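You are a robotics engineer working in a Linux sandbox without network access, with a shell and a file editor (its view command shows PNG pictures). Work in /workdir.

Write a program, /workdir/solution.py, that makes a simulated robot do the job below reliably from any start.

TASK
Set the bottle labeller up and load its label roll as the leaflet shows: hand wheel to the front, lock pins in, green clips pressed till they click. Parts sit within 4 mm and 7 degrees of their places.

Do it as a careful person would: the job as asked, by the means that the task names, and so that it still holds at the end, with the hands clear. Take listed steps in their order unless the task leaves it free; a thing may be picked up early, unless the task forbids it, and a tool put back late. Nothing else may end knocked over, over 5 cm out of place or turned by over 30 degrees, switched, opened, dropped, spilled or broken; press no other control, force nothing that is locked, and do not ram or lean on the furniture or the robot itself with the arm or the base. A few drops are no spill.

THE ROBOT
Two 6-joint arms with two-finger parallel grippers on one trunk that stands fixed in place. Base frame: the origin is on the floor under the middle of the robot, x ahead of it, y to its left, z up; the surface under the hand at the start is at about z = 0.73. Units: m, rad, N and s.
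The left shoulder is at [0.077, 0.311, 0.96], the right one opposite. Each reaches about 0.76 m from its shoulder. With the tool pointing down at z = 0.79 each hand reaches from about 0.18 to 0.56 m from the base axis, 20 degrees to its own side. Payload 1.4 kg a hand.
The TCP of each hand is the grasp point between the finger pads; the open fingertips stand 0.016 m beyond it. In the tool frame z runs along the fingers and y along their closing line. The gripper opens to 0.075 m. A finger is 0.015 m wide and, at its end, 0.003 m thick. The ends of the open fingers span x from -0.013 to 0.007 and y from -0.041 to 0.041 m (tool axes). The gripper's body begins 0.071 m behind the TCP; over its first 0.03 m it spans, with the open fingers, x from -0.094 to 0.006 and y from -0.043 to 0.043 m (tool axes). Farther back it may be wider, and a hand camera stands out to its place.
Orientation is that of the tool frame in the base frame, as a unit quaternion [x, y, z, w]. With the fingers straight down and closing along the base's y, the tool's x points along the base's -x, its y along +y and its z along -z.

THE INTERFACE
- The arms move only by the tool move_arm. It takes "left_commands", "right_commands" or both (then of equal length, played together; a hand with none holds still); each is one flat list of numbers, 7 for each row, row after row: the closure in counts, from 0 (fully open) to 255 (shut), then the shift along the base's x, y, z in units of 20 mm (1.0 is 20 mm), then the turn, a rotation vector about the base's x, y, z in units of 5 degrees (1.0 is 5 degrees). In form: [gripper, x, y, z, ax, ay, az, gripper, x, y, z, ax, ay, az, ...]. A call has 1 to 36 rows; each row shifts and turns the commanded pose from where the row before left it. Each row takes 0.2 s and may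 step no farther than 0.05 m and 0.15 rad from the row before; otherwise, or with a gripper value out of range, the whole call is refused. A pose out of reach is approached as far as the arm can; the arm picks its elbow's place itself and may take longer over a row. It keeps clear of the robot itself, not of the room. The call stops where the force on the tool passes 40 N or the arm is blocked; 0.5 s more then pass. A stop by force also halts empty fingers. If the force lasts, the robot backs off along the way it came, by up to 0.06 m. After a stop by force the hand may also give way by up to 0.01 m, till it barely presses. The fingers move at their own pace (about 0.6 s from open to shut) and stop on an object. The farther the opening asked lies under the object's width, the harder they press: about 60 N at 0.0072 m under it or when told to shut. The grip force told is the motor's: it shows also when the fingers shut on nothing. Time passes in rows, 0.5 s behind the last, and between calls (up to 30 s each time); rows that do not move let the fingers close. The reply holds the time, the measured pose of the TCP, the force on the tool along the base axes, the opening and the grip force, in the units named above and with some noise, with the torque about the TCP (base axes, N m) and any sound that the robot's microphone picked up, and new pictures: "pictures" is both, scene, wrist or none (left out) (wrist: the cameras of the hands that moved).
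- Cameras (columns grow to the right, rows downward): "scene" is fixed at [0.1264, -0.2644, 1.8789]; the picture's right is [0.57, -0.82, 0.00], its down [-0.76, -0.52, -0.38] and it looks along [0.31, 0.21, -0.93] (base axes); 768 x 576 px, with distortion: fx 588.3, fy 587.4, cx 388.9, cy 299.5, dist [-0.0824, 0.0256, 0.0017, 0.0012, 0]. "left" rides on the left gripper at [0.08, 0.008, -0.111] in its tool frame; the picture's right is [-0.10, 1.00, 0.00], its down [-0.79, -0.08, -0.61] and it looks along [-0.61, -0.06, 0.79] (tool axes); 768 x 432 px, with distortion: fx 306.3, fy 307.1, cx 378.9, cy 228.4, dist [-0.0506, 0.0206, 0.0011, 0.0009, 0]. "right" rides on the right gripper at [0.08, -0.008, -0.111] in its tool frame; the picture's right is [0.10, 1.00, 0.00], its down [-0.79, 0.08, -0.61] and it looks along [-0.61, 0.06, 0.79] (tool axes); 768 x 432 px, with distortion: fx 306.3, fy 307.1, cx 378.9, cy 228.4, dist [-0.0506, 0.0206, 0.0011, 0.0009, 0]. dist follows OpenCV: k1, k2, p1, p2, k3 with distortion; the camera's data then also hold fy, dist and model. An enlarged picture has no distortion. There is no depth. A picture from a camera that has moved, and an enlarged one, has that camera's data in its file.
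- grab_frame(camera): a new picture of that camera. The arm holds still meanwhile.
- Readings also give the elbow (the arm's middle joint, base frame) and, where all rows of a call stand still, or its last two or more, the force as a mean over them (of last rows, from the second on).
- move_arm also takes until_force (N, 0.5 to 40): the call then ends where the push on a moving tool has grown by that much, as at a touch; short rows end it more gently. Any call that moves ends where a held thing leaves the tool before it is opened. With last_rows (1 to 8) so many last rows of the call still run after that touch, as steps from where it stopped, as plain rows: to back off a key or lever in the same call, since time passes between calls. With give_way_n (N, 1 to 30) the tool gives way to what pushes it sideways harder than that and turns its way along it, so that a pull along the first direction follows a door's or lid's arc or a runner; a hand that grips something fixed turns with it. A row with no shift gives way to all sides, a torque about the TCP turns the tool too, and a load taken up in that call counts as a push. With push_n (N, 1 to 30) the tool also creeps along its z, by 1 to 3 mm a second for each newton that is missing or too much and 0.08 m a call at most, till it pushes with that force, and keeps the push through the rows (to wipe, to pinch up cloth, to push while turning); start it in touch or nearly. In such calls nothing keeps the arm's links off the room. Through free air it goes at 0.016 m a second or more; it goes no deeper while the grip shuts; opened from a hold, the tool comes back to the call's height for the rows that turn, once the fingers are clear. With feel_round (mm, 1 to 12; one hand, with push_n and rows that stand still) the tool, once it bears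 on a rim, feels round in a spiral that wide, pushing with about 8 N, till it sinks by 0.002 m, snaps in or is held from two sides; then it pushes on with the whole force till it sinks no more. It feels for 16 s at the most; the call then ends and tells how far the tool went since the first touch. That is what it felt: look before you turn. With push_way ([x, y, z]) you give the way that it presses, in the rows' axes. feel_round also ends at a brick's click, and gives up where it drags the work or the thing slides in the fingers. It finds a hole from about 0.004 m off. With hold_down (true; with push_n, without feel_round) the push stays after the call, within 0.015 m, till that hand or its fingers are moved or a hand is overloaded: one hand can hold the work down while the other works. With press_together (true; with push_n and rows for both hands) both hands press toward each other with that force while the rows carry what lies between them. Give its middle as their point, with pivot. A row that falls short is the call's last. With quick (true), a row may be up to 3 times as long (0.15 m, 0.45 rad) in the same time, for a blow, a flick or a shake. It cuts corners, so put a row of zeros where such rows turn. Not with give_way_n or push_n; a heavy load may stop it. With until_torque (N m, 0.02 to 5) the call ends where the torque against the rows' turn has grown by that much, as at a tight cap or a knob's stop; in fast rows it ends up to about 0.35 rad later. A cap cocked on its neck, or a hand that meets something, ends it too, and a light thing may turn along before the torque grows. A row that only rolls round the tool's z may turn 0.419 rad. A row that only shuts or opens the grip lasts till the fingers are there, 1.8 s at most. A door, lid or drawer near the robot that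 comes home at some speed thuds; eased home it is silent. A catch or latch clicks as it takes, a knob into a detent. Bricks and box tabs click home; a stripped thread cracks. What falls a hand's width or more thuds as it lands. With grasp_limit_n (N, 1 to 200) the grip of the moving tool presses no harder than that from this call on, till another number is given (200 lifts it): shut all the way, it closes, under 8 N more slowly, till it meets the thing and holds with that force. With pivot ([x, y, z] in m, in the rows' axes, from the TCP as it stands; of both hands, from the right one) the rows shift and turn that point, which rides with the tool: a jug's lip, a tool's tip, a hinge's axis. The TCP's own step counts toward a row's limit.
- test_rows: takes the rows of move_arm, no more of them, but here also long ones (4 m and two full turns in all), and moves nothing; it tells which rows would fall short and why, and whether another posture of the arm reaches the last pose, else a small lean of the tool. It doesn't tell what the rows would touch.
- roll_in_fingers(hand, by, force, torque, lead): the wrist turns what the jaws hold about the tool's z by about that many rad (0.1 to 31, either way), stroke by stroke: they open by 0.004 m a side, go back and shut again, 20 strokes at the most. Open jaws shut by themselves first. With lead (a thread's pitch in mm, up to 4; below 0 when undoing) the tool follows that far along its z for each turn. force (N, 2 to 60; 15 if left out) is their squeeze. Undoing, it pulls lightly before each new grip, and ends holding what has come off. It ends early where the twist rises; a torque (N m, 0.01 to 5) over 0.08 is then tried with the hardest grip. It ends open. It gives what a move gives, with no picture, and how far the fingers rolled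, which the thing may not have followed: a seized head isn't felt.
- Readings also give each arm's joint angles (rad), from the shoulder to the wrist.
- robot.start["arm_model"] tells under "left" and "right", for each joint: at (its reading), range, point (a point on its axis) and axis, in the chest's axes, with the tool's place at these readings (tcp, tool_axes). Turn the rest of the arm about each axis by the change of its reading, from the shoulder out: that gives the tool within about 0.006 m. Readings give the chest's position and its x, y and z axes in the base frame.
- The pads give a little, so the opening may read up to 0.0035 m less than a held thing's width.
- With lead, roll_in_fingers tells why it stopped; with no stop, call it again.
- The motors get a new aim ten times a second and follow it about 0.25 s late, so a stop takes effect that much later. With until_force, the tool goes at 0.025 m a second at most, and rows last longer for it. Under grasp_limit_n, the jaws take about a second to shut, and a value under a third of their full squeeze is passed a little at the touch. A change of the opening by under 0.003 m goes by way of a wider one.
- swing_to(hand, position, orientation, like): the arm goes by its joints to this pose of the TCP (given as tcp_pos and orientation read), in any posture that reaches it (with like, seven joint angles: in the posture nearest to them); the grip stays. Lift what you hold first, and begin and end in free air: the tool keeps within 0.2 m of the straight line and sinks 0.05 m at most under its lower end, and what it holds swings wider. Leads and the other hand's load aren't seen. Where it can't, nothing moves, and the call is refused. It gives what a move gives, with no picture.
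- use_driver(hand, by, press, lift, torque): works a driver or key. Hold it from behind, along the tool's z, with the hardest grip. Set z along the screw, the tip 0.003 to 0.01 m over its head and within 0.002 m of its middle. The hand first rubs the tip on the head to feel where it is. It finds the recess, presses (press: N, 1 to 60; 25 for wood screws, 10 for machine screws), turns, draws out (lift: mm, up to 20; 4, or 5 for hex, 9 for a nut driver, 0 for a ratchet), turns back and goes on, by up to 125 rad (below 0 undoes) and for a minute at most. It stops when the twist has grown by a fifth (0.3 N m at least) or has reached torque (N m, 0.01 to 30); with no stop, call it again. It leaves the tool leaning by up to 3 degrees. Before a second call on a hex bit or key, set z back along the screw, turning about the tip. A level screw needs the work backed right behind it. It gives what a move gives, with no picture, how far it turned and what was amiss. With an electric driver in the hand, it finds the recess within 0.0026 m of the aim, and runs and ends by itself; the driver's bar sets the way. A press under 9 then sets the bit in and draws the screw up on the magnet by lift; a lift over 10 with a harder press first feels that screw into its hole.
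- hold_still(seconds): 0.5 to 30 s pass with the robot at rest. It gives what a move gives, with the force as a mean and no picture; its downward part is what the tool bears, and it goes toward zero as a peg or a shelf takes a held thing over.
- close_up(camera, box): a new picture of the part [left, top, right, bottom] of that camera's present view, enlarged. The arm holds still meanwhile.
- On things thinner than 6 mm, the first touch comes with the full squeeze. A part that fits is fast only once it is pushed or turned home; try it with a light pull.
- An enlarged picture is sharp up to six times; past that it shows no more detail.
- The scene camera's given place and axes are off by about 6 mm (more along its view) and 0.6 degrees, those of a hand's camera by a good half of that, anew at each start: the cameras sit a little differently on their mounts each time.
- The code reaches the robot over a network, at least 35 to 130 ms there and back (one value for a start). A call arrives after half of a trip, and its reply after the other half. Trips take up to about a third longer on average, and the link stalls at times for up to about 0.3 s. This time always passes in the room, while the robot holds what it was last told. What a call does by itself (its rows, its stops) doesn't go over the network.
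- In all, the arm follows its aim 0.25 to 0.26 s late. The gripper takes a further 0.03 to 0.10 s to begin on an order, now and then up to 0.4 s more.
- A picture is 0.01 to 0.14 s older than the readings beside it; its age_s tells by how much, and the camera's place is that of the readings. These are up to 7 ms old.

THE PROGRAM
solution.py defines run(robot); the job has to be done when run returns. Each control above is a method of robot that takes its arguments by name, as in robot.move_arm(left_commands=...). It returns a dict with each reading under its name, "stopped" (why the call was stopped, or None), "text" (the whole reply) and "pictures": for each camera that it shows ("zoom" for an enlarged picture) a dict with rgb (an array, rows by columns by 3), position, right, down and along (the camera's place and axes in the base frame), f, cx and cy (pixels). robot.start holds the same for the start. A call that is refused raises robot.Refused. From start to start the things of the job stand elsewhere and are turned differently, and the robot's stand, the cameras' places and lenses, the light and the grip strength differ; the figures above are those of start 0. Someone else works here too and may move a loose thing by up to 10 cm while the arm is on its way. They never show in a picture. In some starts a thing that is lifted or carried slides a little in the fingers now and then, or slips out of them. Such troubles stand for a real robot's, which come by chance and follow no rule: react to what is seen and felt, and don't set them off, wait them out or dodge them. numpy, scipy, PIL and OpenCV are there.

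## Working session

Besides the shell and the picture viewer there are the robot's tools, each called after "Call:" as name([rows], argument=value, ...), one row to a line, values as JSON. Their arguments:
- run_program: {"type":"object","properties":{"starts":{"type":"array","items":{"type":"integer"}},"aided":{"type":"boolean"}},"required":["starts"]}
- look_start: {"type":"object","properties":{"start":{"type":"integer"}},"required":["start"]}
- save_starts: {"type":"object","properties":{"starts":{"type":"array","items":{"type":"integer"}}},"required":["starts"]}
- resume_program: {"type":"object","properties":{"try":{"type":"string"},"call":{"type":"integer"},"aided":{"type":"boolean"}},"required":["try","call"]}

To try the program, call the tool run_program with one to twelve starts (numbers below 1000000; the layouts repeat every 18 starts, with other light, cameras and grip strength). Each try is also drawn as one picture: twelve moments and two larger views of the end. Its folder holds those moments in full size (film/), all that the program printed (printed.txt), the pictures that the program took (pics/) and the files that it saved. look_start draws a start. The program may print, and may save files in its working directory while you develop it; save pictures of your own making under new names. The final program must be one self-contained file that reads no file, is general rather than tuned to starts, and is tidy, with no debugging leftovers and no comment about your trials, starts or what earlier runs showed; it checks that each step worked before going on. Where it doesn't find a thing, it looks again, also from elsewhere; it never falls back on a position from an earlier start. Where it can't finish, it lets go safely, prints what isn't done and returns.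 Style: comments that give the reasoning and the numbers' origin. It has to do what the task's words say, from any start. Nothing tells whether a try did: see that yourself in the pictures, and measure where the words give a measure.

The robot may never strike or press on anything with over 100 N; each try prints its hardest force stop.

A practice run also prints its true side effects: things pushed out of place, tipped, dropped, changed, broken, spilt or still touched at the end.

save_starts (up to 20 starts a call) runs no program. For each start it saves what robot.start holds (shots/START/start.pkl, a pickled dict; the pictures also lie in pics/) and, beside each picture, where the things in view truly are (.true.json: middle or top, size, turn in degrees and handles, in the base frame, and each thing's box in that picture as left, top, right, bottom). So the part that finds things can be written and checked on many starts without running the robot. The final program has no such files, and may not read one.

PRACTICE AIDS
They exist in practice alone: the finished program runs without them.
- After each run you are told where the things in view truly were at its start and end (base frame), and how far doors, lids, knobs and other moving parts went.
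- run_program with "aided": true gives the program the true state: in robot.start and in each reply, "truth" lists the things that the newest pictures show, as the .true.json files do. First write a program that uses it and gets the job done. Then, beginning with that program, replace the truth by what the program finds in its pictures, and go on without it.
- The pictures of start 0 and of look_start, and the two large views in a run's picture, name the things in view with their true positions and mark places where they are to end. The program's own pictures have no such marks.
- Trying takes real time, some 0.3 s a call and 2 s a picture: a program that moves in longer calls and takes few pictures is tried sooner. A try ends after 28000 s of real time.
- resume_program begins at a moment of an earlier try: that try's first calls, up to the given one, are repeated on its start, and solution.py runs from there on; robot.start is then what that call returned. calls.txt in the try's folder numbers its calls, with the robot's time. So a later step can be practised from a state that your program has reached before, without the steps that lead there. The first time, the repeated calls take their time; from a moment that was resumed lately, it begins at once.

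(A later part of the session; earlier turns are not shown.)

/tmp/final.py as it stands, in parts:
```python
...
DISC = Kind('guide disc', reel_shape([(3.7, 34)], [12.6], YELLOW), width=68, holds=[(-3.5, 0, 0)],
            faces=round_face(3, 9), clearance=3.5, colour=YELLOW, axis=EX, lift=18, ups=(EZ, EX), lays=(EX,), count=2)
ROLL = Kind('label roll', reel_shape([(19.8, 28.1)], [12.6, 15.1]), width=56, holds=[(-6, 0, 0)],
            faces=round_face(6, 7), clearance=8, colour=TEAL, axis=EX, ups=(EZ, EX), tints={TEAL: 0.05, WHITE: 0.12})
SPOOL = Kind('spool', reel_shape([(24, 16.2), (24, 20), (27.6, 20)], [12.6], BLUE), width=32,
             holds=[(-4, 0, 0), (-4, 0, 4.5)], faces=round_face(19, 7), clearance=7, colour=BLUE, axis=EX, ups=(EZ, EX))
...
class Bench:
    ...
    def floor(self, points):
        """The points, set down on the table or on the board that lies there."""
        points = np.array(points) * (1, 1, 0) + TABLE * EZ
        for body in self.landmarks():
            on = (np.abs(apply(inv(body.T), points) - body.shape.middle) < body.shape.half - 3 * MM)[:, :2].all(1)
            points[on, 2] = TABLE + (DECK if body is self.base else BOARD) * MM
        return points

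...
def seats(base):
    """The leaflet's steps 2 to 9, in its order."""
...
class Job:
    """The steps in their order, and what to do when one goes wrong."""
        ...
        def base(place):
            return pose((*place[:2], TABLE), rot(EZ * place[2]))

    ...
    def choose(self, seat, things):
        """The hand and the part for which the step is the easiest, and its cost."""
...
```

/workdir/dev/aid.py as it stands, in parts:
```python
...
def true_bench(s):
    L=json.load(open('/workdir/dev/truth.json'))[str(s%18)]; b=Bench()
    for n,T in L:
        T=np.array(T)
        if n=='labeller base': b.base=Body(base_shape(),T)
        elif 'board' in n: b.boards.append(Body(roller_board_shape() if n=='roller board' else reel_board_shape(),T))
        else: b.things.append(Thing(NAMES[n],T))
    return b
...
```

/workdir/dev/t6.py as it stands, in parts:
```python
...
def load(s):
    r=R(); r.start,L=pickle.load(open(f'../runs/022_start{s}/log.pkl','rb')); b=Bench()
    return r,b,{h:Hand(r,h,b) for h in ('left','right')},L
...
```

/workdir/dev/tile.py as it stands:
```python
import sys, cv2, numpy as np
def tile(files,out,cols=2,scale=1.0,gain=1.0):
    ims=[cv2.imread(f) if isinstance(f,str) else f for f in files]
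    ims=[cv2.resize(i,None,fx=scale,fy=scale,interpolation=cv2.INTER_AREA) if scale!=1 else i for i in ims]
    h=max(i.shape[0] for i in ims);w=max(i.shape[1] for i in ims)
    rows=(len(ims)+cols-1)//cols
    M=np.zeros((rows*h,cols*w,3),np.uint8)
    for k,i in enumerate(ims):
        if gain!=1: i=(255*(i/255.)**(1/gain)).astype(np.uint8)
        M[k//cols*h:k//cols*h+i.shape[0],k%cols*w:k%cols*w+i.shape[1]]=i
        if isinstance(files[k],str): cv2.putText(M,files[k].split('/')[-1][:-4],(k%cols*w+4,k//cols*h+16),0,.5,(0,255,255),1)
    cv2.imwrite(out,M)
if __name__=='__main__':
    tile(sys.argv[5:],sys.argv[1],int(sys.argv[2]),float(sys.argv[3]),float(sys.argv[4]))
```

```bash
cd /workdir; cat src/55_bench.py src/60_hand.py
```

```text
# ---------------------------------------------------------------------------------------------
# The bench: what stands where, and what room that leaves a hand
# ---------------------------------------------------------------------------------------------

TABLE = 0.73                            # its given height; all heights are reckoned from the labeller on it
DOWN = np.diag([-1.0, 1, -1])           # the tool pointing down, closing along y
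PAD = np.array([-2, 0, 8]) * MM         # the point between the pads that is laid on a part
TIP, TIP_WIDTH = 16 * MM * EZ, 12 * MM  # of the fingers


@lru_cache(maxsize=None)
def hand_points(gap):
    """Points on a hand that is open by so many mm, in the tool frame, and the room that each one needs:
    1 mm, and what a tilt of 3.5 degrees about the pads adds."""
    edges = finger_shape(gap).edges[::4, :3]
    half = gap / 2 + 24
    blocks = [([-72, -half, -60], [7, half, -53]), ([-94, -half, -101], [7, half, -69]),        # slides, body
              ([-50, -45, -200], [50, 45, -101]), ([55, -24, -135], [100, 24, -98])]           # wrist, camera
    grids = [np.stack(np.meshgrid(*np.linspace(a, b, 5).T), -1).reshape(-1, 3) * MM for a, b in blocks]
    points = np.vstack([edges, *grids])
    return points, 1 * MM + 0.06 * np.linalg.norm((points - PAD)[:, ::2], axis=1)


def upright(kind, T, like):
    """A round part's pose, turned about its axis to be as near to another as can be."""
    if kind.axis is None:
        return T
    return pose(T[:3, 3], turn_between(like[:3, :3] @ kind.axis, T[:3, :3] @ kind.axis) @ like[:3, :3])


def box_of(shape, T):
    """The corners of a box round a shape."""
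    return apply(T, shape.middle + shape.half * list(product((-1, 1), repeat=3)))


def grid(x, y, step):
    """Points on the table within these spans."""
    return np.stack(np.meshgrid(np.arange(*x, step), np.arange(*y, step), [TABLE]), -1).reshape(-1, 3)


class Thing(Body):
    """One of the loose parts."""

    def __init__(self, kind, T):
        super().__init__(kind.shape, T, 1.5 * MM)
        self.kind = kind
        self.fitted = False     # it is part of the labeller now


class Bench:
    """What is known of the table: the labeller's base, the two boards and the parts."""
    # Behind the labeller stand a basket and the leaflet; the hands keep out of this space (mm).
    BACK = Shape().block((165, 400), (-150, 220), (0, 110)).block((215, 400), (-600, -150), (0, 110))
    FRONT = 0.235       # from the labeller's middle to the table's edge

    def __init__(self):
        self.base, self.boards, self.things = None, [], []
        self.lost = set()       # the kinds of which a part has gone missing
        self.seat = None        # the one that is being filled
        self.misses = []        # poses of the fingers at which they failed to take a part

    def lose(self, thing):
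        self.things.remove(thing)
        self.lost.add(thing.kind)

    def landmarks(self):
        return [self.base, *self.boards] if self.base else []

    def labeller(self):
        return [self.base, *(thing for thing in self.things if thing.fitted and thing.kind is PLATE)]

    def bodies(self, without=()):
        return [body for body in (*self.landmarks(), *self.things) if body not in without]

    def obstacles(self, without=()):
        return [*self.bodies(without), Body(self.BACK, self.base.T)] if self.base else []

    def missing(self):
        """The kinds of which not all are found. What stands in holders comes with its board."""
        awaited = [kind for _, parts in self.missing_boards() for kind, _ in parts]
        found = [thing.kind for thing in self.things]
        return [kind for kind in KINDS if kind not in awaited and found.count(kind) < kind.count]

    def missing_boards(self):
        return [(shape, parts) for shape, parts in BOARDS if all(board.shape is not shape for board in self.boards)]

    def floor(self, points):
        """The points, set down on the table or on the board that lies there."""
        points = np.array(points) * (1, 1, 0) + TABLE * EZ
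        for body in self.landmarks():
            on = (np.abs(apply(inv(body.T), points) - body.shape.middle) < body.shape.half - 3 * MM)[:, :2].all(1)
            points[on, 2] = TABLE + (DECK if body is self.base else BOARD) * MM
        return points

    @staticmethod
    def lies_on(thing, board):
        return not thing.fitted and (np.abs(apply(inv(board.T), thing.T[:3, 3])) < board.shape.half)[:2].all()

    def room(self, points, without, reach):
        """How far each point is from the table and the things, as far as that is within the reach."""
        flat = points.reshape(-1, 3)
        x, y, z = np.ascontiguousarray(flat.T)
        room = np.minimum(z - TABLE, reach)
        for body in self.obstacles(without):
            box = box_of(body.shape, body.T)
            low, high = box.min(0) - reach, box.max(0) + reach
            near = np.flatnonzero((z < high[2]) & (low[0] < x) & (x < high[0]) & (low[1] < y) & (y < high[1]))
            if len(near):
                room[near] = np.minimum(room[near], body.shape.distance(apply(inv(body.T), flat[near])))
        return room.reshape(points.shape[:-1])

    def has_room(self, thing, T):
        """Could the part lie like this, a centimetre from other things and from the table's front edge?"""
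        points = apply(T, np.vstack([thing.shape.corners, thing.shape.filling])) * (1, 1, 0) + (TABLE + 5 * MM) * EZ
        return apply(inv(self.base.T), points)[:, 0].min() > 0.01 - self.FRONT and self.gaps(points, thing).min() > 0.01

    def gaps(self, points, thing):
        """From each point to the nearest body other than this thing."""
        return np.min([body.shape.distance(apply(inv(body.T), points)) for body in self.bodies([thing])], axis=0)

    def free_spots(self, thing):
        """Places on the strip in front of the labeller, whose base ends at 85 mm; the roomiest first."""
        x = -0.1 - np.clip(thing.shape.half.max(), 0.04, 0.06)
        spots = apply(self.base.T, [(x, y, 0) for y in np.linspace(-0.15, 0.15, 5)])
        return spots[np.argsort(0.1 * np.abs(spots[:, 1]) - self.gaps(spots + 5 * MM * EZ, thing))]

    def spare(self, tools, gap, without=()):
        """For each pose of the fingers, the least room that the hand has beyond what it needs."""
        points, needed = hand_points(round(gap / MM))
        return (self.room(apply_each(tools, points), without, 0.017) - needed).min(1)

    def unsunk(self, view, kind, T, slack=0):
        """One view tells distance poorly. What seems sunk into the floor is in truth nearer to the camera."""
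        corners, ray = apply(T, kind.shape.corners), view.camera[:3, 3] - T[:3, 3]
        return shifted(T, ray / ray[2] * max(np.max(self.floor(corners)[:, 2] - corners[:, 2]) - slack, 0))

    def inspect(self, view, thing, doubt, least=View.FAIR_SHARE, seen=0.25):
        """Correct a lying part's pose. Returns the share of its edges that match, 0 if that is less than
        `least`, or None if less of it than `seen` is in view."""
        kind, others = thing.kind, self.bodies([thing])
        if view.seen(thing, others) < seen:
            return None
        if kind is PEEL and thing.T[2, 2] > 0.9:
            # It is seen edge on, which tells little of its height and tilt; but what it stands on fixes them.
            doubt = narrowed(doubt, spread((50, 50, 0.5), (50, 0.3, 50), thing.T[:3, :3]))
        # Each way round is scored by its matching samples less the wrong ones; the known way has a small lead.
        fits, certain = [], thing.fitted or self.seat and self.seat.contains(thing.T)
        for turn in [np.eye(4), *(() if certain else kind.mistakes)]:
            body = thing.at(thing.T @ turn)
            if kind in self.lost or thing.T[2, :3] @ body.T[2, :3] > 0.5:       # only what was lost may be overturned
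                motion, _, share, count = view.fit([body], doubt, others)
                fits.append(((share - 0.6 - 0.05 * bool(fits)) * count, motion, share, body))
        note('ways', [round(f[0]) for f in fits])
        _, motion, share, body = max(fits, key=lambda row: row[0])
        T = upright(kind, motion @ body.T, body.T)
        note('sight', kind.name, share, 'seen', view.seen(thing.at(T), others), 'tint',
             *(view.tint(thing.at(T), others, c) for c in (kind.colour or WHITE, WHITE)), T[:3, 3] / MM,
             difference(T, thing.T) / np.repeat([MM, DEG], 3))
        if share > least:
            thing.T = self.unsunk(view, kind, T, 0.7 * MM)
        return share if share > least else 0

    def find_boards(self, view):
        """The boards lie beside the labeller, roughly square to it."""
        for shape, parts in self.missing_boards():
            places = grid(self.base.T[0, 3] + np.array([-0.15, 0.1]), view.camera[1, 3] + np.array([-0.25, 0.25]),
                          0.008)
            rests = [pose(rotation=self.base.T[:3, :3] @ rot(EZ * yaw * DEG)) for yaw in range(-20, 21, 4)]
            T = view.locate(shape, rests, places, spread((6, 6, 0.5), (0.1, 0.1, 2)), self.bodies(), blur=5)
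            if T is not None:
                self.boards.append(Body(shape, T))
                # What lies on it was taken to lie on the table, and so farther away: it is looked for again.
                self.things = [thing for thing in self.things if not self.lies_on(thing, self.boards[-1])]
                self.things += [Thing(kind, T @ pose(np.array(place) * MM)) for kind, place in parts]

    def follow_boards(self, view):
        """The boards lie loose and get nudged, and the parts on them go along."""
        nudge = spread((1.5, 1.5, 0.01), (0.01, 0.01, 0.4))
        for board in self.boards:
            motion, _, share, count = view.refine([board], nudge, self.bodies([board]))
            if share > view.FAIR_SHARE and count > 150:
                for thing in self.things:
                    if self.lies_on(thing, board):
                        thing.T = motion @ thing.T
                board.T = motion @ board.T

    def candidates(self, view, kind):
        """Where in the view a part of this kind may lie, the likeliest poses first."""
        picture, eye = view.pictures[0], view.camera[:3, 3]
        # From the table's front edge to the basket, and as far to the sides as a picture is sharp enough.
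        places = self.floor(grid(self.base.T[0, 3] + np.array([-0.25, 0.165]), eye[1] + np.array([-0.24, 0.24]), 0.005))
        middles = places + min(kind.shape.half) * EZ
        likely = view.clear(middles, ())
        if kind.colour:         # within 3 cm, for the middle may be a hole
            away = cv2.distanceTransform((~picture.mask(kind.colour)).astype(np.uint8), cv2.DIST_L2, 3)
            seen = apply(inv(view.camera), middles[likely])
            columns, rows = picture.project(seen).astype(int).T
            likely[likely] = away[rows, columns] < 0.03 * picture.focal[0] / seen[:, 2]
        doubt = spread((4, 4, 2.5), (3, 3, 5))
        guesses = view.seek(kind.shape, kind.rests(), places[likely])
        if self.seat and self.seat.kind is kind:        # it may have fallen into its seat, or part of the way
            guesses += [self.seat.at(short) for short in np.arange(0, self.seat.mouth[0], 10)]
        # The right colour inside the outline adds about 0.2 to a score.
        least = 0.75 if kind.shape.edges[:, 12].any() else 0.62
        chosen = []
        for score, T in view.rank(kind.shape, guesses, doubt, self.bodies()):
            if score > least and all(np.linalg.norm(difference(T, other) * Chain.LEVER) > 0.03 for other in chosen):
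                chosen.append(T)
        return [self.unsunk(view, kind, T, 1 * MM) for T in chosen[:4]]

    def overlaps(self, thing):
        """Would the part be inside something else? The shapes have no bores, so a shaft doesn't count."""
        points = apply(thing.T, thing.shape.filling)
        others = self.obstacles([self.base] if self.seat and self.seat.threads(thing.T) else [])
        return any(np.mean(body.shape.distance(apply(inv(body.T), points)) < 0) > 0.25 for body in others)


# ---------------------------------------------------------------------------------------------
# Hands: where the tool truly is, what its camera sees, and where it may go
# ---------------------------------------------------------------------------------------------

def retreat(tools):
    """The way up from a grip: it slants back with the hand, which spares reach."""
    return unit(EZ - tools[..., :3, 2])


class Drift:
    """How the tool's true pose differs from the read one: a Gaussian process over the postures. Its sizes
    are those of the robot's description, some millimetres and 2 to 6 degrees, most of it round the tool's z."""
    REACH = np.array([0.6, 0.5, 0.5, 0.6, 0.6, 1.5])        # rad over which the error changes

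    def __init__(self, chain):
        self.chain = chain
        self.postures, self.errors, self.noises = [], [], []

    def _kernel(self, a, b):
        def factors(postures):
            # A shift of the whole arm, a shift in the tool's frame, and turns about the joints' axes.
            T, J = self.chain.forward(postures)
            F = np.zeros((len(T), 6, 12))
            F[:, :3, :3], F[:, :3, 3:6] = 8 * MM * np.eye(3), 3 * MM * T[:, :3, :3]
            F[:, 3:, 6:] = J[:, 3:] * np.array([1, 1, 1, 2, 2.5, 5]) * DEG
            return F.reshape(-1, 12)
        apart = (((np.array(a)[:, None] - np.array(b)) / self.REACH) ** 2).sum(2)
        return (factors(a) @ factors(b).T + np.kron(np.exp(-0.5 * apart), spread(5, 1.2))
                + np.kron(np.exp(-20 * apart), spread(0.7, 0.2)))

    def add(self, q, error, noise):
        """An error seen at a posture; the last forty are kept."""
        self.postures, self.errors, self.noises = (old[-39:] + [new] for old, new in zip(
            (self.postures, self.errors, self.noises), (q, error, noise)))
        # Load and play change the error between visits, so the newest look counts the most.
        stale = [noise + min(age, 6) * spread(0.4, 0.1) for age, noise in enumerate(self.noises[::-1])][::-1]
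        self.inverse = np.linalg.inv(self._kernel(self.postures, self.postures) + block_diag(*stale))

    def at(self, q):
        """The error and its covariance."""
        prior = self._kernel([q], [q])
        if not self.postures:
            return np.zeros(6), prior
        link = self._kernel([q], self.postures)
        gain = link @ self.inverse
        return gain @ np.ravel(self.errors), prior - gain @ link.T


class Hand(Arm):
    """Its pose is reckoned from its camera; the fingers and what they hold are measured in the pictures."""

    def __init__(self, robot, side, bench):
        super().__init__(robot, side)
        self.bench = bench
        self.mount = inv(self.T) @ Picture(robot.start['pictures'][side]).given
        self.drift = Drift(self.chain)
        self.fingers = np.eye(4)                # in the tool's frame
        self.fingers_known = False
        self.held = None
        self.hold, self.grip = None, None       # the part in the tool's frame; the fingers as meant in the part's
        self.unladen, self.taken_at = None, None        # the sag and the tool's pose when the part was gripped

    def play(self, aims):
        """After every move: if the fingers have closed well past a held part's width, it is gone."""
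        done = super().play(aims)
        if self.held and self.gap < max(self.held.kind.width - 8 * MM, 1.5 * MM):
            thing, self.held = self.held, None
            self.bench.lose(thing)
            raise Mishap('the %s slipped out of the fingers' % thing.kind.name)
        return done

    def tool(self, q=None):
        """The tool's true pose, as far as it is known."""
        q = self.q if q is None else q
        return moved(self.chain.forward(q)[0], self.drift.at(q)[0])

    def posture(self, tool, seed=None):
        """The reading at which the tool truly has this pose, and its room within the joint limits."""
        q, room = self.chain.inverse(tool, seed)
        for _ in range(2):
            q, room = self.chain.inverse(moved(tool, -self.drift.at(q)[0]), q)
        return q, room

    def view(self, zoom=None):
        """A picture, and an enlarged one of the middle of these points."""
        wide = Picture(self.call('grab_frame', camera=self.side)['pictures'][self.side])
        camera, pictures = self.tool() @ self.mount, [wide]
        if zoom is not None:        # up to five times, which is still sharp
            pixels = wide.project(apply(inv(camera), zoom))
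            half = wide.size / 2 * np.clip(np.max((np.ptp(pixels, axis=0) + 70) / wide.size), 0.2, 0.6)
            middle = np.clip((pixels.min(0) + pixels.max(0)) / 2, half, wide.size - half)
            box = np.r_[middle - half, middle + half].astype(int).tolist()
            pictures.append(Picture(self.call('close_up', camera=self.side, box=box)['pictures']['zoom']))
        riders = [Body(finger_shape(self.gap / MM), inv(self.mount) @ self.fingers, 1 * MM)]
        if self.held:
            riders.append(Body(self.held.shape, inv(self.mount) @ self.hold, 2 * MM))
        return View(pictures, camera, riders)

    def find_fingers(self, view):
        """The camera sits a few mm off its given place, which the open fingers in its picture reveal."""
        alone = View(view.pictures, self.mount)
        doubt = spread(1, 0.1) if self.fingers_known else spread(4, 0.35)
        motion, _, share, _ = alone.fit([Body(view.riders[0].shape, self.fingers)], doubt, pivot=self.mount[:3, 3])
        note('fingers', share, apply(motion @ self.fingers, (0, 0, 0)) / MM)
        if share > 0.5:
            self.fingers, self.fingers_known = motion @ self.fingers, True
            view.riders[0].T = inv(self.mount) @ self.fingers

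    def bearings(self, view, landmarks):
        """Fit the landmarks to learn where the camera truly is."""
        others = self.bench.bodies([*landmarks, self.held])
        tool = self.tool()
        doubt = 2 * self.drift.at(self.q)[1] + spread(1.5, 0.4)
        motion, covariance, share, count = view.fit(landmarks, doubt, others, tool[:3, 3])
        note('bearings', share, count, difference(inv(motion) @ tool, tool) / np.repeat([MM, DEG], 3))
        if share < 0.58 or count < 60:      # a little under a fair share: the landmarks have faint edges
            return False
        self.drift.add(self.q, difference(inv(motion) @ tool, self.T), covariance + spread(0.05, 0.02))
        view.camera = self.tool() @ self.mount
        return True

    def find_held(self, view, doubt):
        """Fit what the fingers hold; the doubt is in its own axes. Long edges match in more than one pose, so the
        part is taken to lie as before unless it matches clearly better: a slide costs a third of the matches."""
        tool = view.camera @ inv(self.mount)
        alone = View(view.pictures, self.mount, view.riders[:1])
        others = [Body(body.shape, inv(tool) @ body.T, 1.5 * MM) for body in self.bench.bodies([self.held])]
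        B = np.kron(np.eye(2), self.hold[:3, :3])
        near = B @ narrowed(doubt, spread((50, 0.4, 50), 50)) @ B.T         # the pads keep it centred
        far = spread((6, 1.5, 6), (3, 12, 3))       # along the pads and round their closing line
        best = 0, self.hold
        for fit, hold, covariance, handicap, enough in ((alone.refine, self.hold, near, 0, 1),
                                                        (alone.fit, self.hold, near, 0.05, 0.95),
                                                        (alone.fit, self.fingers @ inv(self.grip), far, 0.1, 0.75)):
            if best[0] < enough:
                motion, _, share, _ = fit([Body(self.held.shape, hold)], covariance, others, apply(self.fingers, PAD))
                note('held', handicap, share, B.T @ difference(motion @ hold, self.hold) / np.repeat([MM, DEG], 3))
                best = max(best, (share - handicap, motion @ hold), key=lambda row: row[0])
        if best[0] < 0.42:
            snap(view, [self.held.at(tool @ self.hold)], self.bench)
            raise Mishap('the %s is not seen in the fingers' % self.held.kind.name)
        self.hold = best[1]
        view.riders[1].T = inv(self.mount) @ self.hold

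    def find_parts(self, view, kinds):
        """Look for the missing parts of these kinds, and check each find in an enlarged picture."""
        bench = self.bench
        for kind in (kind for kind in bench.missing() if kind in kinds):
            for thing in (Thing(kind, T) for T in bench.candidates(view, kind)):
                if kind not in bench.missing() or bench.overlaps(thing) or view.seen(thing, bench.bodies()) < 0.45:
                    continue
                close = self.view(box_of(kind.shape, thing.T))
                match = bench.inspect(close, thing, spread((4, 4, 2.5), 3), least=0.7)
                tinted = [close.tint(thing, bench.bodies(), colour) > share for colour, share in kind.tints.items()]
                # If the edges match very well, one of a part's colours will do: the others may face away.
                if match and (all(tinted) or match > 0.88 and any(tinted)) and not bench.overlaps(thing):
                    note('FOUND', kind.name, thing.T[:3, 3] / MM, is_true(thing))
                    bench.things.append(thing)

    def let_go(self):
        """Mostly there is little room to open. On a shaft there is more, and the leaving fingers would drag
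        along whatever they brush."""
        clearance = 14 * MM if self.bench.seat.threads(self.tool() @ self.hold) else 3 * MM
        thing, self.held, self.sag = self.held, None, self.unladen
        self.closure = self.closure_for(thing.kind.width + 2 * clearance)
        self.relax(3)
        self.back_off(40 * MM)

    def back_off(self, distance):
        self.glide(shifted(self.tool(), distance * retreat(self.tool())))

    def glide(self, tool, step=6 * MM):
        """In a straight line and slowly, as near to things."""
        start = self.tool()
        way = difference(tool, start)
        count = int(max(np.linalg.norm(way[:3]) / step, np.linalg.norm(way[3:]) / (6 * step))) + 1
        end = self.chain.forward(self.posture(tool, self.q)[0])[0]
        way = difference(end, self.T)
        self.follow(self.chain.inverse([moved(self.T, way * (k + 1) / count) for k in range(count)], self.q)[0])

    def travel(self, tool):
        """By the joints to a pose, at the lowest height that clears whatever is in the way."""
        target = self.posture(tool)[0]
        if (np.linalg.norm(difference(self.tool(target), tool) * Chain.LEVER) > 0.03
                or self.bench.spare(tool[None] @ self.fingers, self.gap, [self.held])[0] < -0.015):
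            raise Mishap('the %s hand can\'t get to where it should be' % self.side)
        points, needed = hand_points(round(self.gap / MM))
        if self.held:
            load = apply(self.hold, self.held.shape.corners[::3])
            points, needed = np.vstack([points, load]), np.r_[needed, np.full(len(load), 3 * MM)]
        ends = np.array([self.q, target])
        tools = self.chain.forward(ends)[0]
        best = None
        for height in TABLE + np.array([0, 0.1, 0.13, 0.16, 0.19, 0.22]):
            stops = [ends[0], *(self._raised(q, height) for q in ends), ends[1]]
            path = np.vstack([self._stretch(a, b) for a, b in zip(stops, stops[1:])])
            poses = np.array([self.tool(q) for q in path])
            spare = (self.bench.room(apply_each(poses, points), [self.held], 0.04) - needed).min(1)
            # Fast moves cut corners by up to 2 cm; near the ends there may be less room than that.
            away = np.min([np.linalg.norm(poses[:, :3, 3] - T[:3, 3], axis=1) for T in tools], axis=0)
            lack = np.max(np.minimum(0.025, 0.5 * away) - spare)
            if best is None or lack < best[0]:
                best = lack, path
            if lack <= 0:
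                break
        self.follow(best[1])

    def _raised(self, q, height):
        """The posture with the tool at least this high, drawn in as far as the elbow needs it."""
        T = self.chain.forward(q)[0]
        inward = unit((self.chain.point[0] - T[:3, 3]) * (1, 1, 0))
        rise = max(height - T[2, 3], 0)
        postures, room = self.chain.inverse([shifted(T, rise * (EZ + k * inward)) for k in np.linspace(0, 1, 6)], q)
        return postures[np.argmax((room > 0) & (postures[:, 2] >= min(q[2], Chain.EASY) - 0.05))]

    def _stretch(self, start, end):
        """Postures on the line between two, a row apart at about half the top speed."""
        speed = self.chain.forward(np.linspace(start, end, 5))[1] @ (end - start)
        count = int(np.max(np.linalg.norm(speed.reshape(-1, 2, 3), axis=2) / (0.025, 0.1)) + 0.99)
        return np.linspace(start, end, count + 1)[1:] if count else np.array([end])
```

```bash
cd /workdir; cat dev/t1.py; cat dev/lib.py; cat build.sh; cat src/50_arm.py
```

```text
from lib import *
class R: pass
for s in map(int,sys.argv[1:]):
    r=R(); r.start=pickle.load(open(f'../shots/{s}/start.pkl','rb')); j=Job(r); tb=true_bench(s); b=j.bench; b.base,b.boards,b.things=tb.base,tb.boards,tb.things
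    out=[]; t=time.time(); tm=0
    def bring(h,th,pl): out.append('[MOVE %s %s %s]'%(th.kind.name,h.side,pl.goal[:3,3])); th.T=pl.goal
    j.bring=bring; S=seats(b.base.T)
    for k,seat in enumerate(S):
        b.seat=seat; t0=time.time(); j.make_way(seat,S[k+1:]); tm+=time.time()-t0
        t0=time.time(); h,th,pl=j.route(seat)
        if pl is not seat:
            out.append('[shift %s %.0fs]'%(h.side,time.time()-t0)); th.T=pl.goal; h,th,pl=j.route(seat)
        j.busy=h
        c,T,G=plan(h,th,seat)
        out.append('%s:%s'%(h.side[0]+seat.name.split()[-1][:2],'%.1f'%c))
        th.T=seat.goal; th.fitted=True
    print(s,' '.join(out),'%.0fs way %.0fs'%(time.time()-t,tm),flush=True)
import glob,os,pickle,json,sys
_G=globals()
for f in sorted(glob.glob('/workdir/src/[0-9]*.py')):
    exec(compile(open(f).read(),f,'exec'),_G)
np.set_printoptions(precision=2,suppress=True,linewidth=200)
from tile import tile
def draw(view,bodies,others=(),k=0,scale=1,img=None,col=(0,255,255),gain=1.3):
    p=view.pictures[k]
    if img is None:
        img=(255*(p.rgb[:,:,::-1]/255.)**(1/gain)).astype(np.uint8)
        img=cv2.resize(img,None,fx=scale,fy=scale,interpolation=cv2.INTER_CUBIC)
    m=view._marks(p,bodies,np.eye(4),others,3,3000)
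    for u in m.pixel:
        cv2.circle(img,tuple(np.round(((u+.5)*scale-.5)*16).astype(int)),10,col,-1,cv2.LINE_AA,4)
    return img
def loadpic(path):
    d=json.load(open(path[:-4]+'.json')); d['rgb']=cv2.imread(path)[:,:,::-1]; return Picture(d)
exec(open('/workdir/dev/aid.py').read())
QUIET=[True]
def note(*a):
    if not QUIET[0]: print(*[f'{x:.2f}' if isinstance(x,(float,np.floating)) else x for x in a])
def snap(*a,**k): pass
#!/bin/bash
# usage: build.sh [dev file appended]
cd /workdir; cat src/[0-9]*.py > solution.py
for f in "$@"; do cat $f >> solution.py; done
python3 -m py_compile solution.py
# ---------------------------------------------------------------------------------------------
# Arms: kinematics, and moves that allow for the joints' friction
# ---------------------------------------------------------------------------------------------

class Chain:
    """Kinematics from the robot's arm model, for many postures at once."""
    JOINTS = [0, 1, 3, 4, 5, 6]     # the model's third joint is fixed
    LEVER = np.array([1, 1, 1, 0.2, 0.2, 0.2])      # m a radian: weighs turns against shifts
    MIDDLE = np.array([0, 0.4, 1.7, 0.9, 1.6, 0])   # a posture with the hand over the table
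    # With a straighter elbow the tool strays centimetres from its readings; from EASY on it keeps to them.
    STRAIGHTEST, EASY = 0.65, 1.15
    # The robot won't bring a hand near its own crossbar or shoulder. These balls (x, y, z in the tool's frame
    # and radius) and the sizes in `clearance` match what test_rows tells to 5 mm.
    BALLS = np.array([(-44, 0, -240, 49), (-44, 0, -166, 49), (-44, 0, -120, 89), (-44, 0, -70, 89),
                      (74, 0, -115, 47)]) * MM

    def __init__(self, model, tcp):
        self.at, self.limits, point, axis = (np.array(model[key], float)[self.JOINTS]
                                             for key in ('at', 'range', 'point', 'axis'))
        self.limits[2, 0] = self.STRAIGHTEST
        self.point = point + np.array(tcp) - model['tcp']
        self.axis = unit(axis)
        self.cross = np.array([skew(a) for a in self.axis])
        self.tool = pose(tcp, Rotation.from_matrix(np.transpose(model['tool_axes'])).as_matrix())

    def forward(self, q):
        """Tool poses and Jacobians."""
        turn = (np.asarray(q) - self.at)[..., None, None]
        links = np.zeros((*turn.shape[:-2], 4, 4))
        links[..., :3, :3] = np.eye(3) + np.sin(turn) * self.cross + (1 - np.cos(turn)) * (self.cross @ self.cross)
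        links[..., :3, 3] = self.point - (links[..., :3, :3] @ self.point[..., None])[..., 0]
        links[..., 3, 3] = 1
        for k in range(1, 6):
            links[..., k, :, :] = links[..., k - 1, :, :] @ links[..., k, :, :]
        T = links[..., 5, :, :] @ self.tool
        axes = (links[..., :3, :3] @ self.axis[..., None])[..., 0]
        points = (links[..., :3, :3] @ self.point[..., None])[..., 0] + links[..., :3, 3]
        J = np.concatenate([np.cross(axes, T[..., None, :3, 3] - points), axes], -1)
        return T, J.swapaxes(-1, -2)

    def clearance(self, T):
        """The distance between the hand and the robot's body."""
        balls = apply_each(T, self.BALLS[:, :3])
        crossbar = np.linalg.norm(np.maximum(np.abs(balls - 0.818 * EZ) - (0.146, 0.394, 0.011), 0), axis=-1)
        shoulder = np.linalg.norm(balls - self.point[0] - 0.058 * EZ, axis=-1) - 0.049
        return (np.minimum(crossbar, shoulder) - self.BALLS[:, 3]).min(-1)

    def inverse(self, T, seed=None):
        """Postures for tool poses, and the room that each has within its limits (-1: out of reach).
        A centimetre to the robot's body counts like 0.06 rad to a joint's limit."""
        shape, T = np.shape(T)[:-2], np.reshape(T, (-1, 4, 4))
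        q = np.broadcast_to(self.MIDDLE if seed is None else seed, (len(T), 6)).copy()
        if seed is None:
            out = T[:, :3, 3] - self.point[0]
            q[:, 0] = self.axis[0, 2] * np.arctan2(out[:, 1], out[:, 0])
        miss, live = np.zeros_like(q), np.arange(len(T))
        for _ in range(30):         # damped Newton steps
            F, J = self.forward(q[live])
            R = T[live, :3, :3] @ F[:, :3, :3].swapaxes(1, 2)
            sine = (R - R.swapaxes(1, 2))[:, [2, 0, 1], [1, 2, 0]]
            angle = np.arctan2(np.linalg.norm(sine, axis=1), np.einsum('nii->n', R) - 1)
            miss[live] = np.hstack([T[live, :3, 3] - F[:, :3, 3], unit(sine) * angle[:, None]]) * self.LEVER
            J = J * self.LEVER[:, None]
            Jt = J.swapaxes(1, 2)
            step = np.linalg.solve(Jt @ J + 1e-5 * np.eye(6), Jt @ miss[live, :, None])[..., 0]
            step *= np.minimum(1, 0.5 / np.abs(step).max(1, keepdims=True, initial=1e-9))
            before = q[live]
            q[live] = np.clip(before + step, *self.limits.T)
            live = live[np.abs(q[live] - before).max(1) > 1e-4]
            if not len(live):
                break
        room = np.minimum(np.minimum(q - self.limits[:, 0], self.limits[:, 1] - q).min(1), 6 * self.clearance(T))
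        return q.reshape(*shape, 6), np.where(np.abs(miss).max(1) < 3e-4, room, -1).reshape(shape)


class Arm:
    """A joint is a soft spring with dry friction: it stays put until its aim is a dead band away, and then
    trails the aim by that much. Slow ramps make it jump, but short kicks move it by a few mrad."""
    BAND = np.array([8, 28, 14, 26, 18, 15]) * 1e-3         # rad, measured in slow moves to and fro
    KICK = np.array([13, 45, 27, 39, 31, 26]) * 1e-3        # rad; one row of this just starts a joint
    SCATTER = np.array([1, 3, 3.5, 3, 1.5, 2]) * 1e-3       # rad, of the step that a kick gives
    STIFFNESS = np.array([80, 80, 80, 10, 10, 10])          # N m a radian, measured by pressing on the table
    SUBSETS = (np.arange(1, 64)[:, None] >> np.arange(6)) % 2       # every choice of joints to kick
    # In dead bands, row by row: the sideways joints and the upright ones take turns, and each sums to nothing.
    SHAKE = np.array([(1, 0, 0, 0, -1, 1), (0, 0.3, -0.5, 1, 0, 0), (-1, 0, 0, 0, 1, -1), (0, -0.3, 0.5, -1, 0, 0),
                      (1, 0, 0, 0, -1, -1), (0, 0.3, -0.5, 1, 0, 0), (-1, 0, 0, 0, 1, 1), (0, -0.3, 0.5, -1, 0, 0)])
    SPAN = 0.0752       # m between the open fingers

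    def __init__(self, robot, side):
        self.robot, self.side = robot, side
        self.chain = Chain(robot.start['arm_model'][side], robot.start[side + '_tcp_pos'])
        self.closure = 0
        self.snapped = False            # the microphone has picked up a clip's snap
        self.read(robot.start)
        self.aim = self.q.copy()
        self.sag = np.zeros(6)          # aim less angle in the middle of the dead band
        self.kick = self.KICK.copy()

    def read(self, reply):
        """The angles come in steps of 1 mrad; the TCP's reading, in 0.1 mm, refines them."""
        self.reply = reply
        q = np.array(reply[self.side + '_joint angles'])[Chain.JOINTS]
        T, J = self.chain.forward(q)
        miss = reply[self.side + '_tcp_pos'] - T[:3, 3]
        self.q = q + J[:3].T @ np.linalg.solve(J[:3] @ J[:3].T + 0.05 * np.eye(3), miss)
        self.T, self.J = self.chain.forward(self.q)
        self.gap = reply[self.side + '_finger_gap']

    def call(self, control, **arguments):
        try:
            reply = getattr(self.robot, control)(**arguments)
        except self.robot.Refused as refusal:
            raise Mishap('%s was refused: %s' % (control, refusal))
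        self.snapped |= 'snap' in str(reply.get('heard'))
        return reply

    def play(self, aims):
        """Send the joints through these aims, one a row, or more rows where a step comes near to a row's limit
        of 0.05 m and 0.15 rad. Returns whether all rows were played."""
        path = [self.aim]
        for aim in aims:
            aim = np.clip(aim, *(self.chain.limits + (0.01, -0.01)).T)
            speed = self.chain.forward(np.linspace(path[-1], aim, 9))[1] @ (aim - path[-1])
            count = int(np.max(np.linalg.norm(speed.reshape(-1, 2, 3), axis=2) / (0.045, 0.14))) + 1
            path += list(np.linspace(path[-1], aim, count + 1)[1:])
        poses = self.chain.forward(path)[0]
        rows = [[self.closure, *difference(b, a) / np.repeat([20 * MM, 5 * DEG], 3)] for a, b in zip(poses, poses[1:])]
        for first in range(0, len(rows), 36):
            commands = {self.side + '_commands': np.ravel(rows[first:first + 36]).tolist()}
            self.read(self.call('move_arm', **commands, pictures='none'))
            self.aim = path[min(first + 36, len(rows))]
            if self.reply['stopped'] or 'out of reach' in self.reply['text']:
                self.start_afresh()
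                return False
        return True

    def start_afresh(self):
        """A stop sets the robot's aim back to the arm. A pose out of reach leaves it at an unknown place
        nearby, and as rows are relative, all later aims would be off: so it is set outright."""
        self.aim, self.sag = self.q.copy(), np.zeros(6)
        if not self.reply['stopped']:
            with suppress(Mishap):
                self.read(self.call('swing_to', hand=self.side, position=self.T[:3, 3].tolist(),
                                    orientation=Rotation.from_matrix(self.T[:3, :3]).as_quat().tolist(),
                                    like=np.insert(self.aim, 2, 0).tolist()))

    def follow(self, postures):
        """Through free air, one posture a row. Each aim leads by the dead band, and ends in its middle."""
        path = np.vstack([self.q, postures])
        lead = self.BAND * np.clip(np.diff(path, axis=0) / (0.05 * self.BAND), -1, 1)
        last = path[-1] + self.sag
        if not self.play([*(path[1:] + self.sag + lead), last + lead[-1], last]):
            raise Mishap('the %s arm was stopped on its way' % self.side)
        # Where a joint that moved has come to rest tells how far the load bends it.
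        swept = np.abs(path[-1] - path[max(len(path) - 5, 0)]) > self.BAND
        self.sag += 0.5 * swept * np.clip(path[-1] - self.q, -self.BAND, self.BAND)

    def settle(self, target, tolerance, tries=12):
        """Kick the joints until the tool's pose is within the tolerance (a covariance) of that posture's.
        Each time only those joints are kicked that promise more than their scatter spoils."""
        sag, kick, idle = self.sag.copy(), self.kick.copy(), 0
        for _ in range(tries):
            miss = target - self.q
            H = self.J.T @ np.linalg.solve(tolerance, self.J)
            if miss @ H @ miss < 1:
                return True
            blocks = H * self.SUBSETS[:, None] * self.SUBSETS[:, :, None] + np.eye(6)
            steps = np.linalg.solve(blocks, (self.SUBSETS * (H @ miss))[..., None])[..., 0]
            costs = ((miss - steps) @ H * (miss - steps)).sum(1) + self.SUBSETS @ (self.SCATTER ** 2 * np.diag(H))
            step = steps[costs.argmin()]
            step *= min(1, 8 * MM / np.linalg.norm(self.J[:3] @ step), 0.04 / np.abs(step).max())
            side, before = np.sign(step), self.q
            self.play([before + self.sag + side * self.kick + step, before + self.sag + step])
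            # What a joint fell short by moves that edge of its dead band.
            gone = side * (self.q - before)
            short = np.where(gone < 0.0007, np.maximum(np.abs(step), 0.15 * self.BAND), np.abs(step) - gone)
            short = 0.3 * np.abs(side) * np.clip(short, -0.7 * self.BAND, 0.7 * self.BAND)
            self.sag = np.clip(self.sag + side * short, sag - self.BAND, sag + self.BAND)
            self.kick = np.clip(self.kick + short, 0.7 * self.KICK, 1.5 * self.KICK)
            idle = idle + 1 if (target - self.q) @ H @ (target - self.q) > 0.9 * miss @ H @ miss else 0
            if idle == 5:
                break
        self.sag, self.kick = sag, kick         # something may be in the way, so these kicks taught nothing
        self.relax()
        return False

    def shove(self, postures, force, point, shake=1.0):
        """Through the postures while a point that rides with the tool pushes with this force. The joints
        shake by so many dead bands, which lets chamfers and walls guide the tool."""
        push = self.J.T @ np.r_[force, np.cross(point - self.T[:3, 3], force)] / self.STIFFNESS
        lead = self.BAND * np.clip((postures[-1] - self.q + push) / (0.3 * self.BAND), -1, 1) * (1, 1, 1, 0.5, 0.5, 0.5)
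        aims = [q + self.sag + lead + push * min((k + 1) / 3, 1)
                + shake * self.BAND * self.SHAKE[k % len(self.SHAKE)] for k, q in enumerate(postures)]
        return self.play([*aims, postures[-1] + self.sag + lead + push])

    def relax(self, rows=1):
        """Stop pushing: aim at where the arm is."""
        self.play([self.q + self.sag] * rows)

    def closure_for(self, gap):
        return float(np.clip(255 * (1 - gap / self.SPAN), 0, 255))

    def open_to(self, gap, rows=3):
        self.closure = self.closure_for(gap)
        self.play([self.aim] * rows)
```

```bash
cd /workdir/dev; cat > t30.py <<'E'
from lib import *
class R: pass
s=int(sys.argv[1])
r=R(); r.start=pickle.load(open(f'../shots/{s}/start.pkl','rb')); j=Job(r); tb=true_bench(s); b=j.bench; b.base,b.boards,b.things=tb.base,tb.boards,tb.things
S=seats(b.base.T)
print(b.base.T[:3,3],[(t.kind.name,t.T[:3,3]) for t in b.things if t.kind in (SPOOL,ROLL,DISC)])
for kind in (SPOOL,ROLL,DISC):
  seat=[x for x in S if x.kind is kind][0]; b.seat=seat
  th=[t for t in b.things if t.kind is kind][0]
  keep=b.things; b.things=[th]; T0=th.T.copy()
  for y in (0.25,0.35,0.45):
    out=[]
    for x in (0.66,0.68,0.70,0.72,0.74,0.76):
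        th.T=T0.copy(); th.T[:2,3]=x,y*np.sign(T0[1,3]); th.T[2,3]=b.floor([th.T[:3,3]])[0,2]+min(kind.shape.half) if kind is DISC else T0[2,3]
        c,h,_=j.choose(seat,[th]); out.append('%.2f:%5.1f%s'%(x,c,h.side[0] if h else '-'))
    print(kind.name,y*np.sign(T0[1,3]),' '.join(out),flush=True)
  b.things=keep; th.T=T0
E
python3 t30.py 9; python3 - <<'E'
import json,glob
for s in range(18):
    f=glob.glob(f'/workdir/shots/{s}/pics/*scene*.true.json') or glob.glob(f'/workdir/shots/{s}/*scene*.true.json')
    d=json.load(open(f[0]))
    if s==0: print(json.dumps(d)[:1500])
E
```

```text
[0.5 0.  0.7] [('guide disc', array([0.4, 0.4, 0.8])), ('guide disc', array([0.5, 0.4, 0.8])), ('label roll', array([0.4, 0.3, 0.8])), ('spool', array([0.7, 0.4, 0.8]))]
spool 0.25 0.66:  1.1l 0.68:  8.1l 0.70:  inf- 0.72:  inf- 0.74:  inf- 0.76:  inf-
spool 0.35 0.66:  0.8l 0.68:  1.2l 0.70:  5.7l 0.72:  inf- 0.74:  inf- 0.76:  inf-
spool 0.45 0.66:  1.2l 0.68:  1.8l 0.70:  5.5l 0.72:  inf- 0.74:  inf- 0.76:  inf-
label roll 0.25 0.66:  0.9l 0.68:  1.3l 0.70:  inf- 0.72:  inf- 0.74:  inf- 0.76:  inf-
label roll 0.35 0.66:  1.1l 0.68:  1.6l 0.70:  2.3l 0.72:  8.0l 0.74:  9.5l 0.76: 13.2l
label roll 0.45 0.66:  1.6l 0.68:  2.3l 0.70:  3.2l 0.72:  4.6l 0.74:  6.8l 0.76: 12.5l
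guide disc 0.25 0.66:  inf- 0.68:  inf- 0.70:  inf- 0.72:  inf- 0.74:  inf- 0.76:  inf-
guide disc 0.35 0.66:  inf- 0.68:  inf- 0.70:  inf- 0.72:  inf- 0.74:  inf- 0.76:  inf-
guide disc 0.45 0.66:  inf- 0.68:  inf- 0.70:  inf- 0.72:  inf- 0.74:  inf- 0.76:  inf-
{"time_s": 0.0, "things": [{"name": "yellow guide disc", "centre": [0.345, 0.457, 0.772], "size": [0.068, 0.008, 0.068], "yaw": -91.0, "tilt": 0, "foot_top_z": [0.738, 0.806], "box": [163, 232, 190, 257]}, {"name": "yellow guide disc", "centre": [0.425, 0.456, 0.772], "size": [0.068, 0.008, 0.068], "yaw": -91.0, "tilt": 0, "foot_top_z": [0.738, 0.806], "box": [189, 207, 215, 232]}, {"name": "label roll", "centre": [0.363, 0.352, 0.766], "size": [0.056, 0.04, 0.056], "yaw": -91.0, "tilt": 0, "foot_top_z": [0.738, 0.794], "box": [202, 250, 235, 280]}, {"name": "blue take-up spool", "centre": [0.585, 0.304, 0.755], "size": [0.04, 0.056, 0.04], "yaw": 19.0, "tilt": 8, "foot_top_z": [0.731, 0.779], "box": [287, 193, 316, 218]}, {"name": "red lock pin", "centre": [0.535, 0.479, 0.77], "size": [0.013, 0.013, 0.06], "yaw": -91.0, "tilt": 0, "foot_top_z": [0.74, 0.8], "box": [221, 170, 231, 183]}, {"name": "red lock pin", "centre": [0.535, 0.424, 0.77], "size": [0.013, 0.013, 0.06], "yaw": -91.0, "tilt": 0, "foot_top_z": [0.74, 0.8], "box": [239, 182, 248, 195]}, {"name": "side plate", "centre": [0.5, -0.28, 0.765], "size": [0.12, 0.008, 0.055], "yaw": -90.0, "tilt": 0, "foot_top_z": [0.738, 0.793], "box": [479, 357, 539, 401]}, {"name": "side plate", "centre": [0.558, -0.28, 0.765], "size": [0.12, 0.008, 0.055], "yaw": -90.0, "tilt": 0, "foot_top_z": [0.738, 0.793], "box": [494, 334, 553, 377]}, {"name": "orange drive roller", "centre": [0.391, -0.275, 0.755], "size": [0.039, 0.146, 
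```

```bash
cd /workdir; for d in runs/025_* runs/031_* runs/036_*; do echo -n "$d: "; grep -h -E "FOUND spool|not where it was" $d/log.txt 2>/dev/null | sed -e 's/^[0-9. ]*//' | cut -c1-70 | tr '\n' '|'; echo; done; grep -n "SPOOL\|class Kind" -A0 src/30_parts.py; sed -n '/^class Kind/,$p' src/30_parts.py
```

```text
runs/025_start10: FOUND spool [355.5 262.8 757.1] TRUE|
runs/025_start11: FOUND spool [371.9  84.  748.4] TRUE|
runs/025_start14: FOUND spool [310.3 195.4 748.3] TRUE|MISHAP spool the spool is not where it was|
runs/025_start15: FOUND spool [373.6  55.4 749.1] TRUE|
runs/025_start17: FOUND spool [559.9 333.  750.3] TRUE|
runs/025_start2: FOUND spool [386.6  52.8 748.3] TRUE|
runs/025_start4: FOUND spool [329.6  48.4 751.8] TRUE|
runs/025_start5: FOUND spool [613.5 185.9 760.9] TRUE|
runs/025_start6: FOUND spool [662.7 346.5 749.1] TRUE|
runs/025_start7: FOUND spool [514.2 333.1 758. ] TRUE|
runs/025_start8: FOUND spool [345.4 308.8 754.2] TRUE|
runs/025_start9: FOUND spool [655.8 428.8 754. ] TRUE|
runs/031_start100: FOUND spool [353.9 265.2 758. ] TRUE|
runs/031_start101: FOUND spool [366.9  88.5 749.6] TRUE|
runs/031_start102: FOUND spool [346.8 199.3 757. ] TRUE|
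runs/031_start103: FOUND spool [481.1 152.4 758. ] TRUE|
runs/031_start104: FOUND spool [313.7 194.6 749.7] TRUE|
runs/031_start105: FOUND spool [375.8  55.3 749.9] TRUE|FOUND spool [375.9 -30.  749.6] FALSE? 85|MISHAP spool the spool is not where it was|
runs/031_start106: FOUND spool [513.4 203.2 757.7] TRUE|
runs/031_start107: FOUND spool [565.7 322.  749.6] TRUE|MISHAP spool the spool is not where it was|
runs/031_start108: FOUND spool [586.1 303.4 758.4] TRUE|
runs/031_start109: FOUND spool [338.9 109.5 754.5] TRUE|
runs/031_start110: FOUND spool [373.   51.2 751.6] TRUE|
runs/031_start111: FOUND spool [365.3   1.5 750.6] TRUE|
runs/036_start124: FOUND spool [510.5 200.1 757.7] TRUE|
runs/036_start125: FOUND spool [569.1 322.7 749.6] TRUE|
runs/036_start126: FOUND spool [591.7 298.6 754.6] TRUE|MISHAP front clip the green clip is not where it was|
runs/036_start127: FOUND spool [341.1 106.3 754.6] TRUE|
runs/036_start128: FOUND spool [378.6  50.8 749.9] TRUE|
runs/036_start129: FOUND spool [364.1   3.1 750.1] TRUE|
runs/036_start130: FOUND spool [328.1  48.9 751.9] TRUE|
runs/036_start131: FOUND spool [603.8 190.  758.9] TRUE|
runs/036_start132: FOUND spool [644.  359.1 752.2] TRUE|
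runs/036_start133: FOUND spool [513.5 333.2 759.1] TRUE|
runs/036_start134: FOUND spool [346.5 300.6 754.1] TRUE|
runs/036_start135: FOUND spool [667.8 426.3 753.7] TRUE|FOUND spool [704.4 371.9 750.6] FALSE? 75|MISHAP spool the spool is not where it was|FOUND spool [702.8 374.6 751.1] FALSE? 72|
140:class Kind:
--
194:SPOOL = Kind('spool', reel_shape([(24, 16.2), (24, 20), (27.6, 20)], [12.6], BLUE), width=32,
--
198:KINDS = ORANGE_ROLLER, SPOOL, CLIP, DISC, PIN, BLACK_ROLLER, ROLL, PLATE, PEEL      # the easiest to see first
class Kind:
    """A kind of part. The fingers always close along its y."""

    def __init__(self, name, shape, width, holds, faces, clearance, colour=0, axis=None, reversible=True, lift=15,
                 ups=(EZ,), lays=None, mistakes=(), count=1, tints=None):
        self.name, self.shape, self.colour, self.count = name, shape, colour, count
        self.tints = {colour: 0.5} if tints is None else tints      # the least share of each colour in its face
        self.width = width * MM                 # between the fingers
        self.holds = np.array(holds) * MM       # where the pads may lie when it is upright, the best place first
        self.faces = np.array(faces) * MM       # how far fingertips may reach when it isn't: spans of x, y and z
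        self.clearance = clearance * MM         # on each side, between the open fingers and the part
        self.lift = lift * MM                   # straight up, to be out of its holder
        self.axis = axis                        # of a round part
        self.reversible = reversible            # the same after half a turn about z
        self.ups = ups                          # with which sides up it is looked for
        self.lays = ups if lays is None else lays       # and with which it may be laid down
        self.mistakes = [pose(rotation=rot(turn * DEG)) for turn in mistakes]       # turns that are hard to see

    def rest(self, up, yaw):
        """Its pose on a level floor at the origin."""
        return pose(-(self.shape.corners @ up).min() * EZ, rot(EZ * yaw * DEG) @ turn_between(up, EZ))

    def rests(self):
        """All that look different, 15 degrees apart."""
        return [self.rest(up, yaw) for up in self.ups
                for yaw in range(0, 15 if up is self.axis else 180 if self.reversible and up is EZ else 360, 15)]


def round_face(x, z):
    """Where fingertips may lie on a round part: so near to its middle that it isn't squeezed out."""
    return [((-x, x), (0, 0), (-z, z))]


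# A side plate is held edgewise, with a finger in each roller notch: so the fingers close along y as for all the
# other parts, and the camera faces the plate.
PLATE = Kind('side plate', plate_shape(), width=31, holds=[(0, -8, 23.5)], faces=[((-3.3, 3.3), (-8, -8), (11, 27))],
             clearance=3, reversible=False, ups=(EZ, EX, -EX), mistakes=(180 * EZ, 180 * EX, 180 * EY), count=2,
             tints={})
BLACK_ROLLER = Kind('black roller', roller_shape(BLACK, [(-65.5, AXLE)], 65.5), width=28,
                    holds=[(x, 0, z) for z in (1.5, 5) for x in (0, -14, 14)], faces=round_face(10, 9),
                    clearance=6, colour=BLACK, axis=EX)
# Its hand wheel is at -x, which is the labeller's front. It is held nearer to that heavy end.
ORANGE_ROLLER = Kind('orange roller', roller_shape(ORANGE, [(-79.5, 20.3), (-67.3, 20.3), (-67.3, AXLE)], 65.5),
                     width=28, holds=[(x, 0, z) for z in (1.5, 5) for x in (-8, 6, -20)], faces=round_face(10, 9),
                     clearance=6, colour=ORANGE, axis=EX, reversible=False, mistakes=(180 * EZ,))
PEEL = Kind('peel plate', peel_shape(), width=4, holds=[(0, 0, 10)], faces=[], clearance=8, ups=(EZ, EY), lays=(),
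            mistakes=(180 * EY,), tints={WHITE: 0.3})
CLIP = Kind('green clip', clip_shape(), width=64, holds=[(0, 0, 9.5), (0, 0, 11)],
            faces=[((-6.7, 6.7), (0, 0), (low, 6.7)) for low in (-6.7, -0.8)], clearance=3, colour=GREEN,
            lays=(EZ, EX), mistakes=(90 * EY, 180 * EY, 270 * EY), count=2)
DISC = Kind('guide disc', reel_shape([(3.7, 34)], [12.6], YELLOW), width=68, holds=[(-3.5, 0, 0)],
            faces=round_face(3, 9), clearance=3.5, colour=YELLOW, axis=EX, lift=18, ups=(EZ, EX), lays=(EX,), count=2)
ROLL = Kind('label roll', reel_shape([(19.8, 28.1)], [12.6, 15.1]), width=56, holds=[(-6, 0, 0)],
            faces=round_face(6, 7), clearance=8, colour=TEAL, axis=EX, ups=(EZ, EX), tints={TEAL: 0.05, WHITE: 0.12})
SPOOL = Kind('spool', reel_shape([(24, 16.2), (24, 20), (27.6, 20)], [12.6], BLUE), width=32,
             holds=[(-4, 0, 0), (-4, 0, 4.5)], faces=round_face(19, 7), clearance=7, colour=BLUE, axis=EX, ups=(EZ, EX))
PIN = Kind('lock pin', pin_shape(), width=13, holds=[(-1.5, 0, 22)], faces=[((-5.3, 5.3), (0, 0), (8, 22))],
           clearance=9, colour=RED, axis=EZ, reversible=False, lift=32, ups=(EX,), count=2)
KINDS = ORANGE_ROLLER, SPOOL, CLIP, DISC, PIN, BLACK_ROLLER, ROLL, PLATE, PEEL      # the easiest to see first

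# The boards, each with the parts that stand in its holders.
BOARD = 8       # thickness
BOARDS = ((roller_board_shape(), [*((PLATE, (*place, BOARD + 27.5)) for place in PLATE_HOLDERS),
                                  (PEEL, (*PEEL_HOLDER, BOARD + 18))]),
          (reel_board_shape(), [*((DISC, (*place, BOARD + 34)) for place in DISC_HOLDERS),
                                *((PIN, (*place, 40)) for place in PIN_STANDS)]))
```

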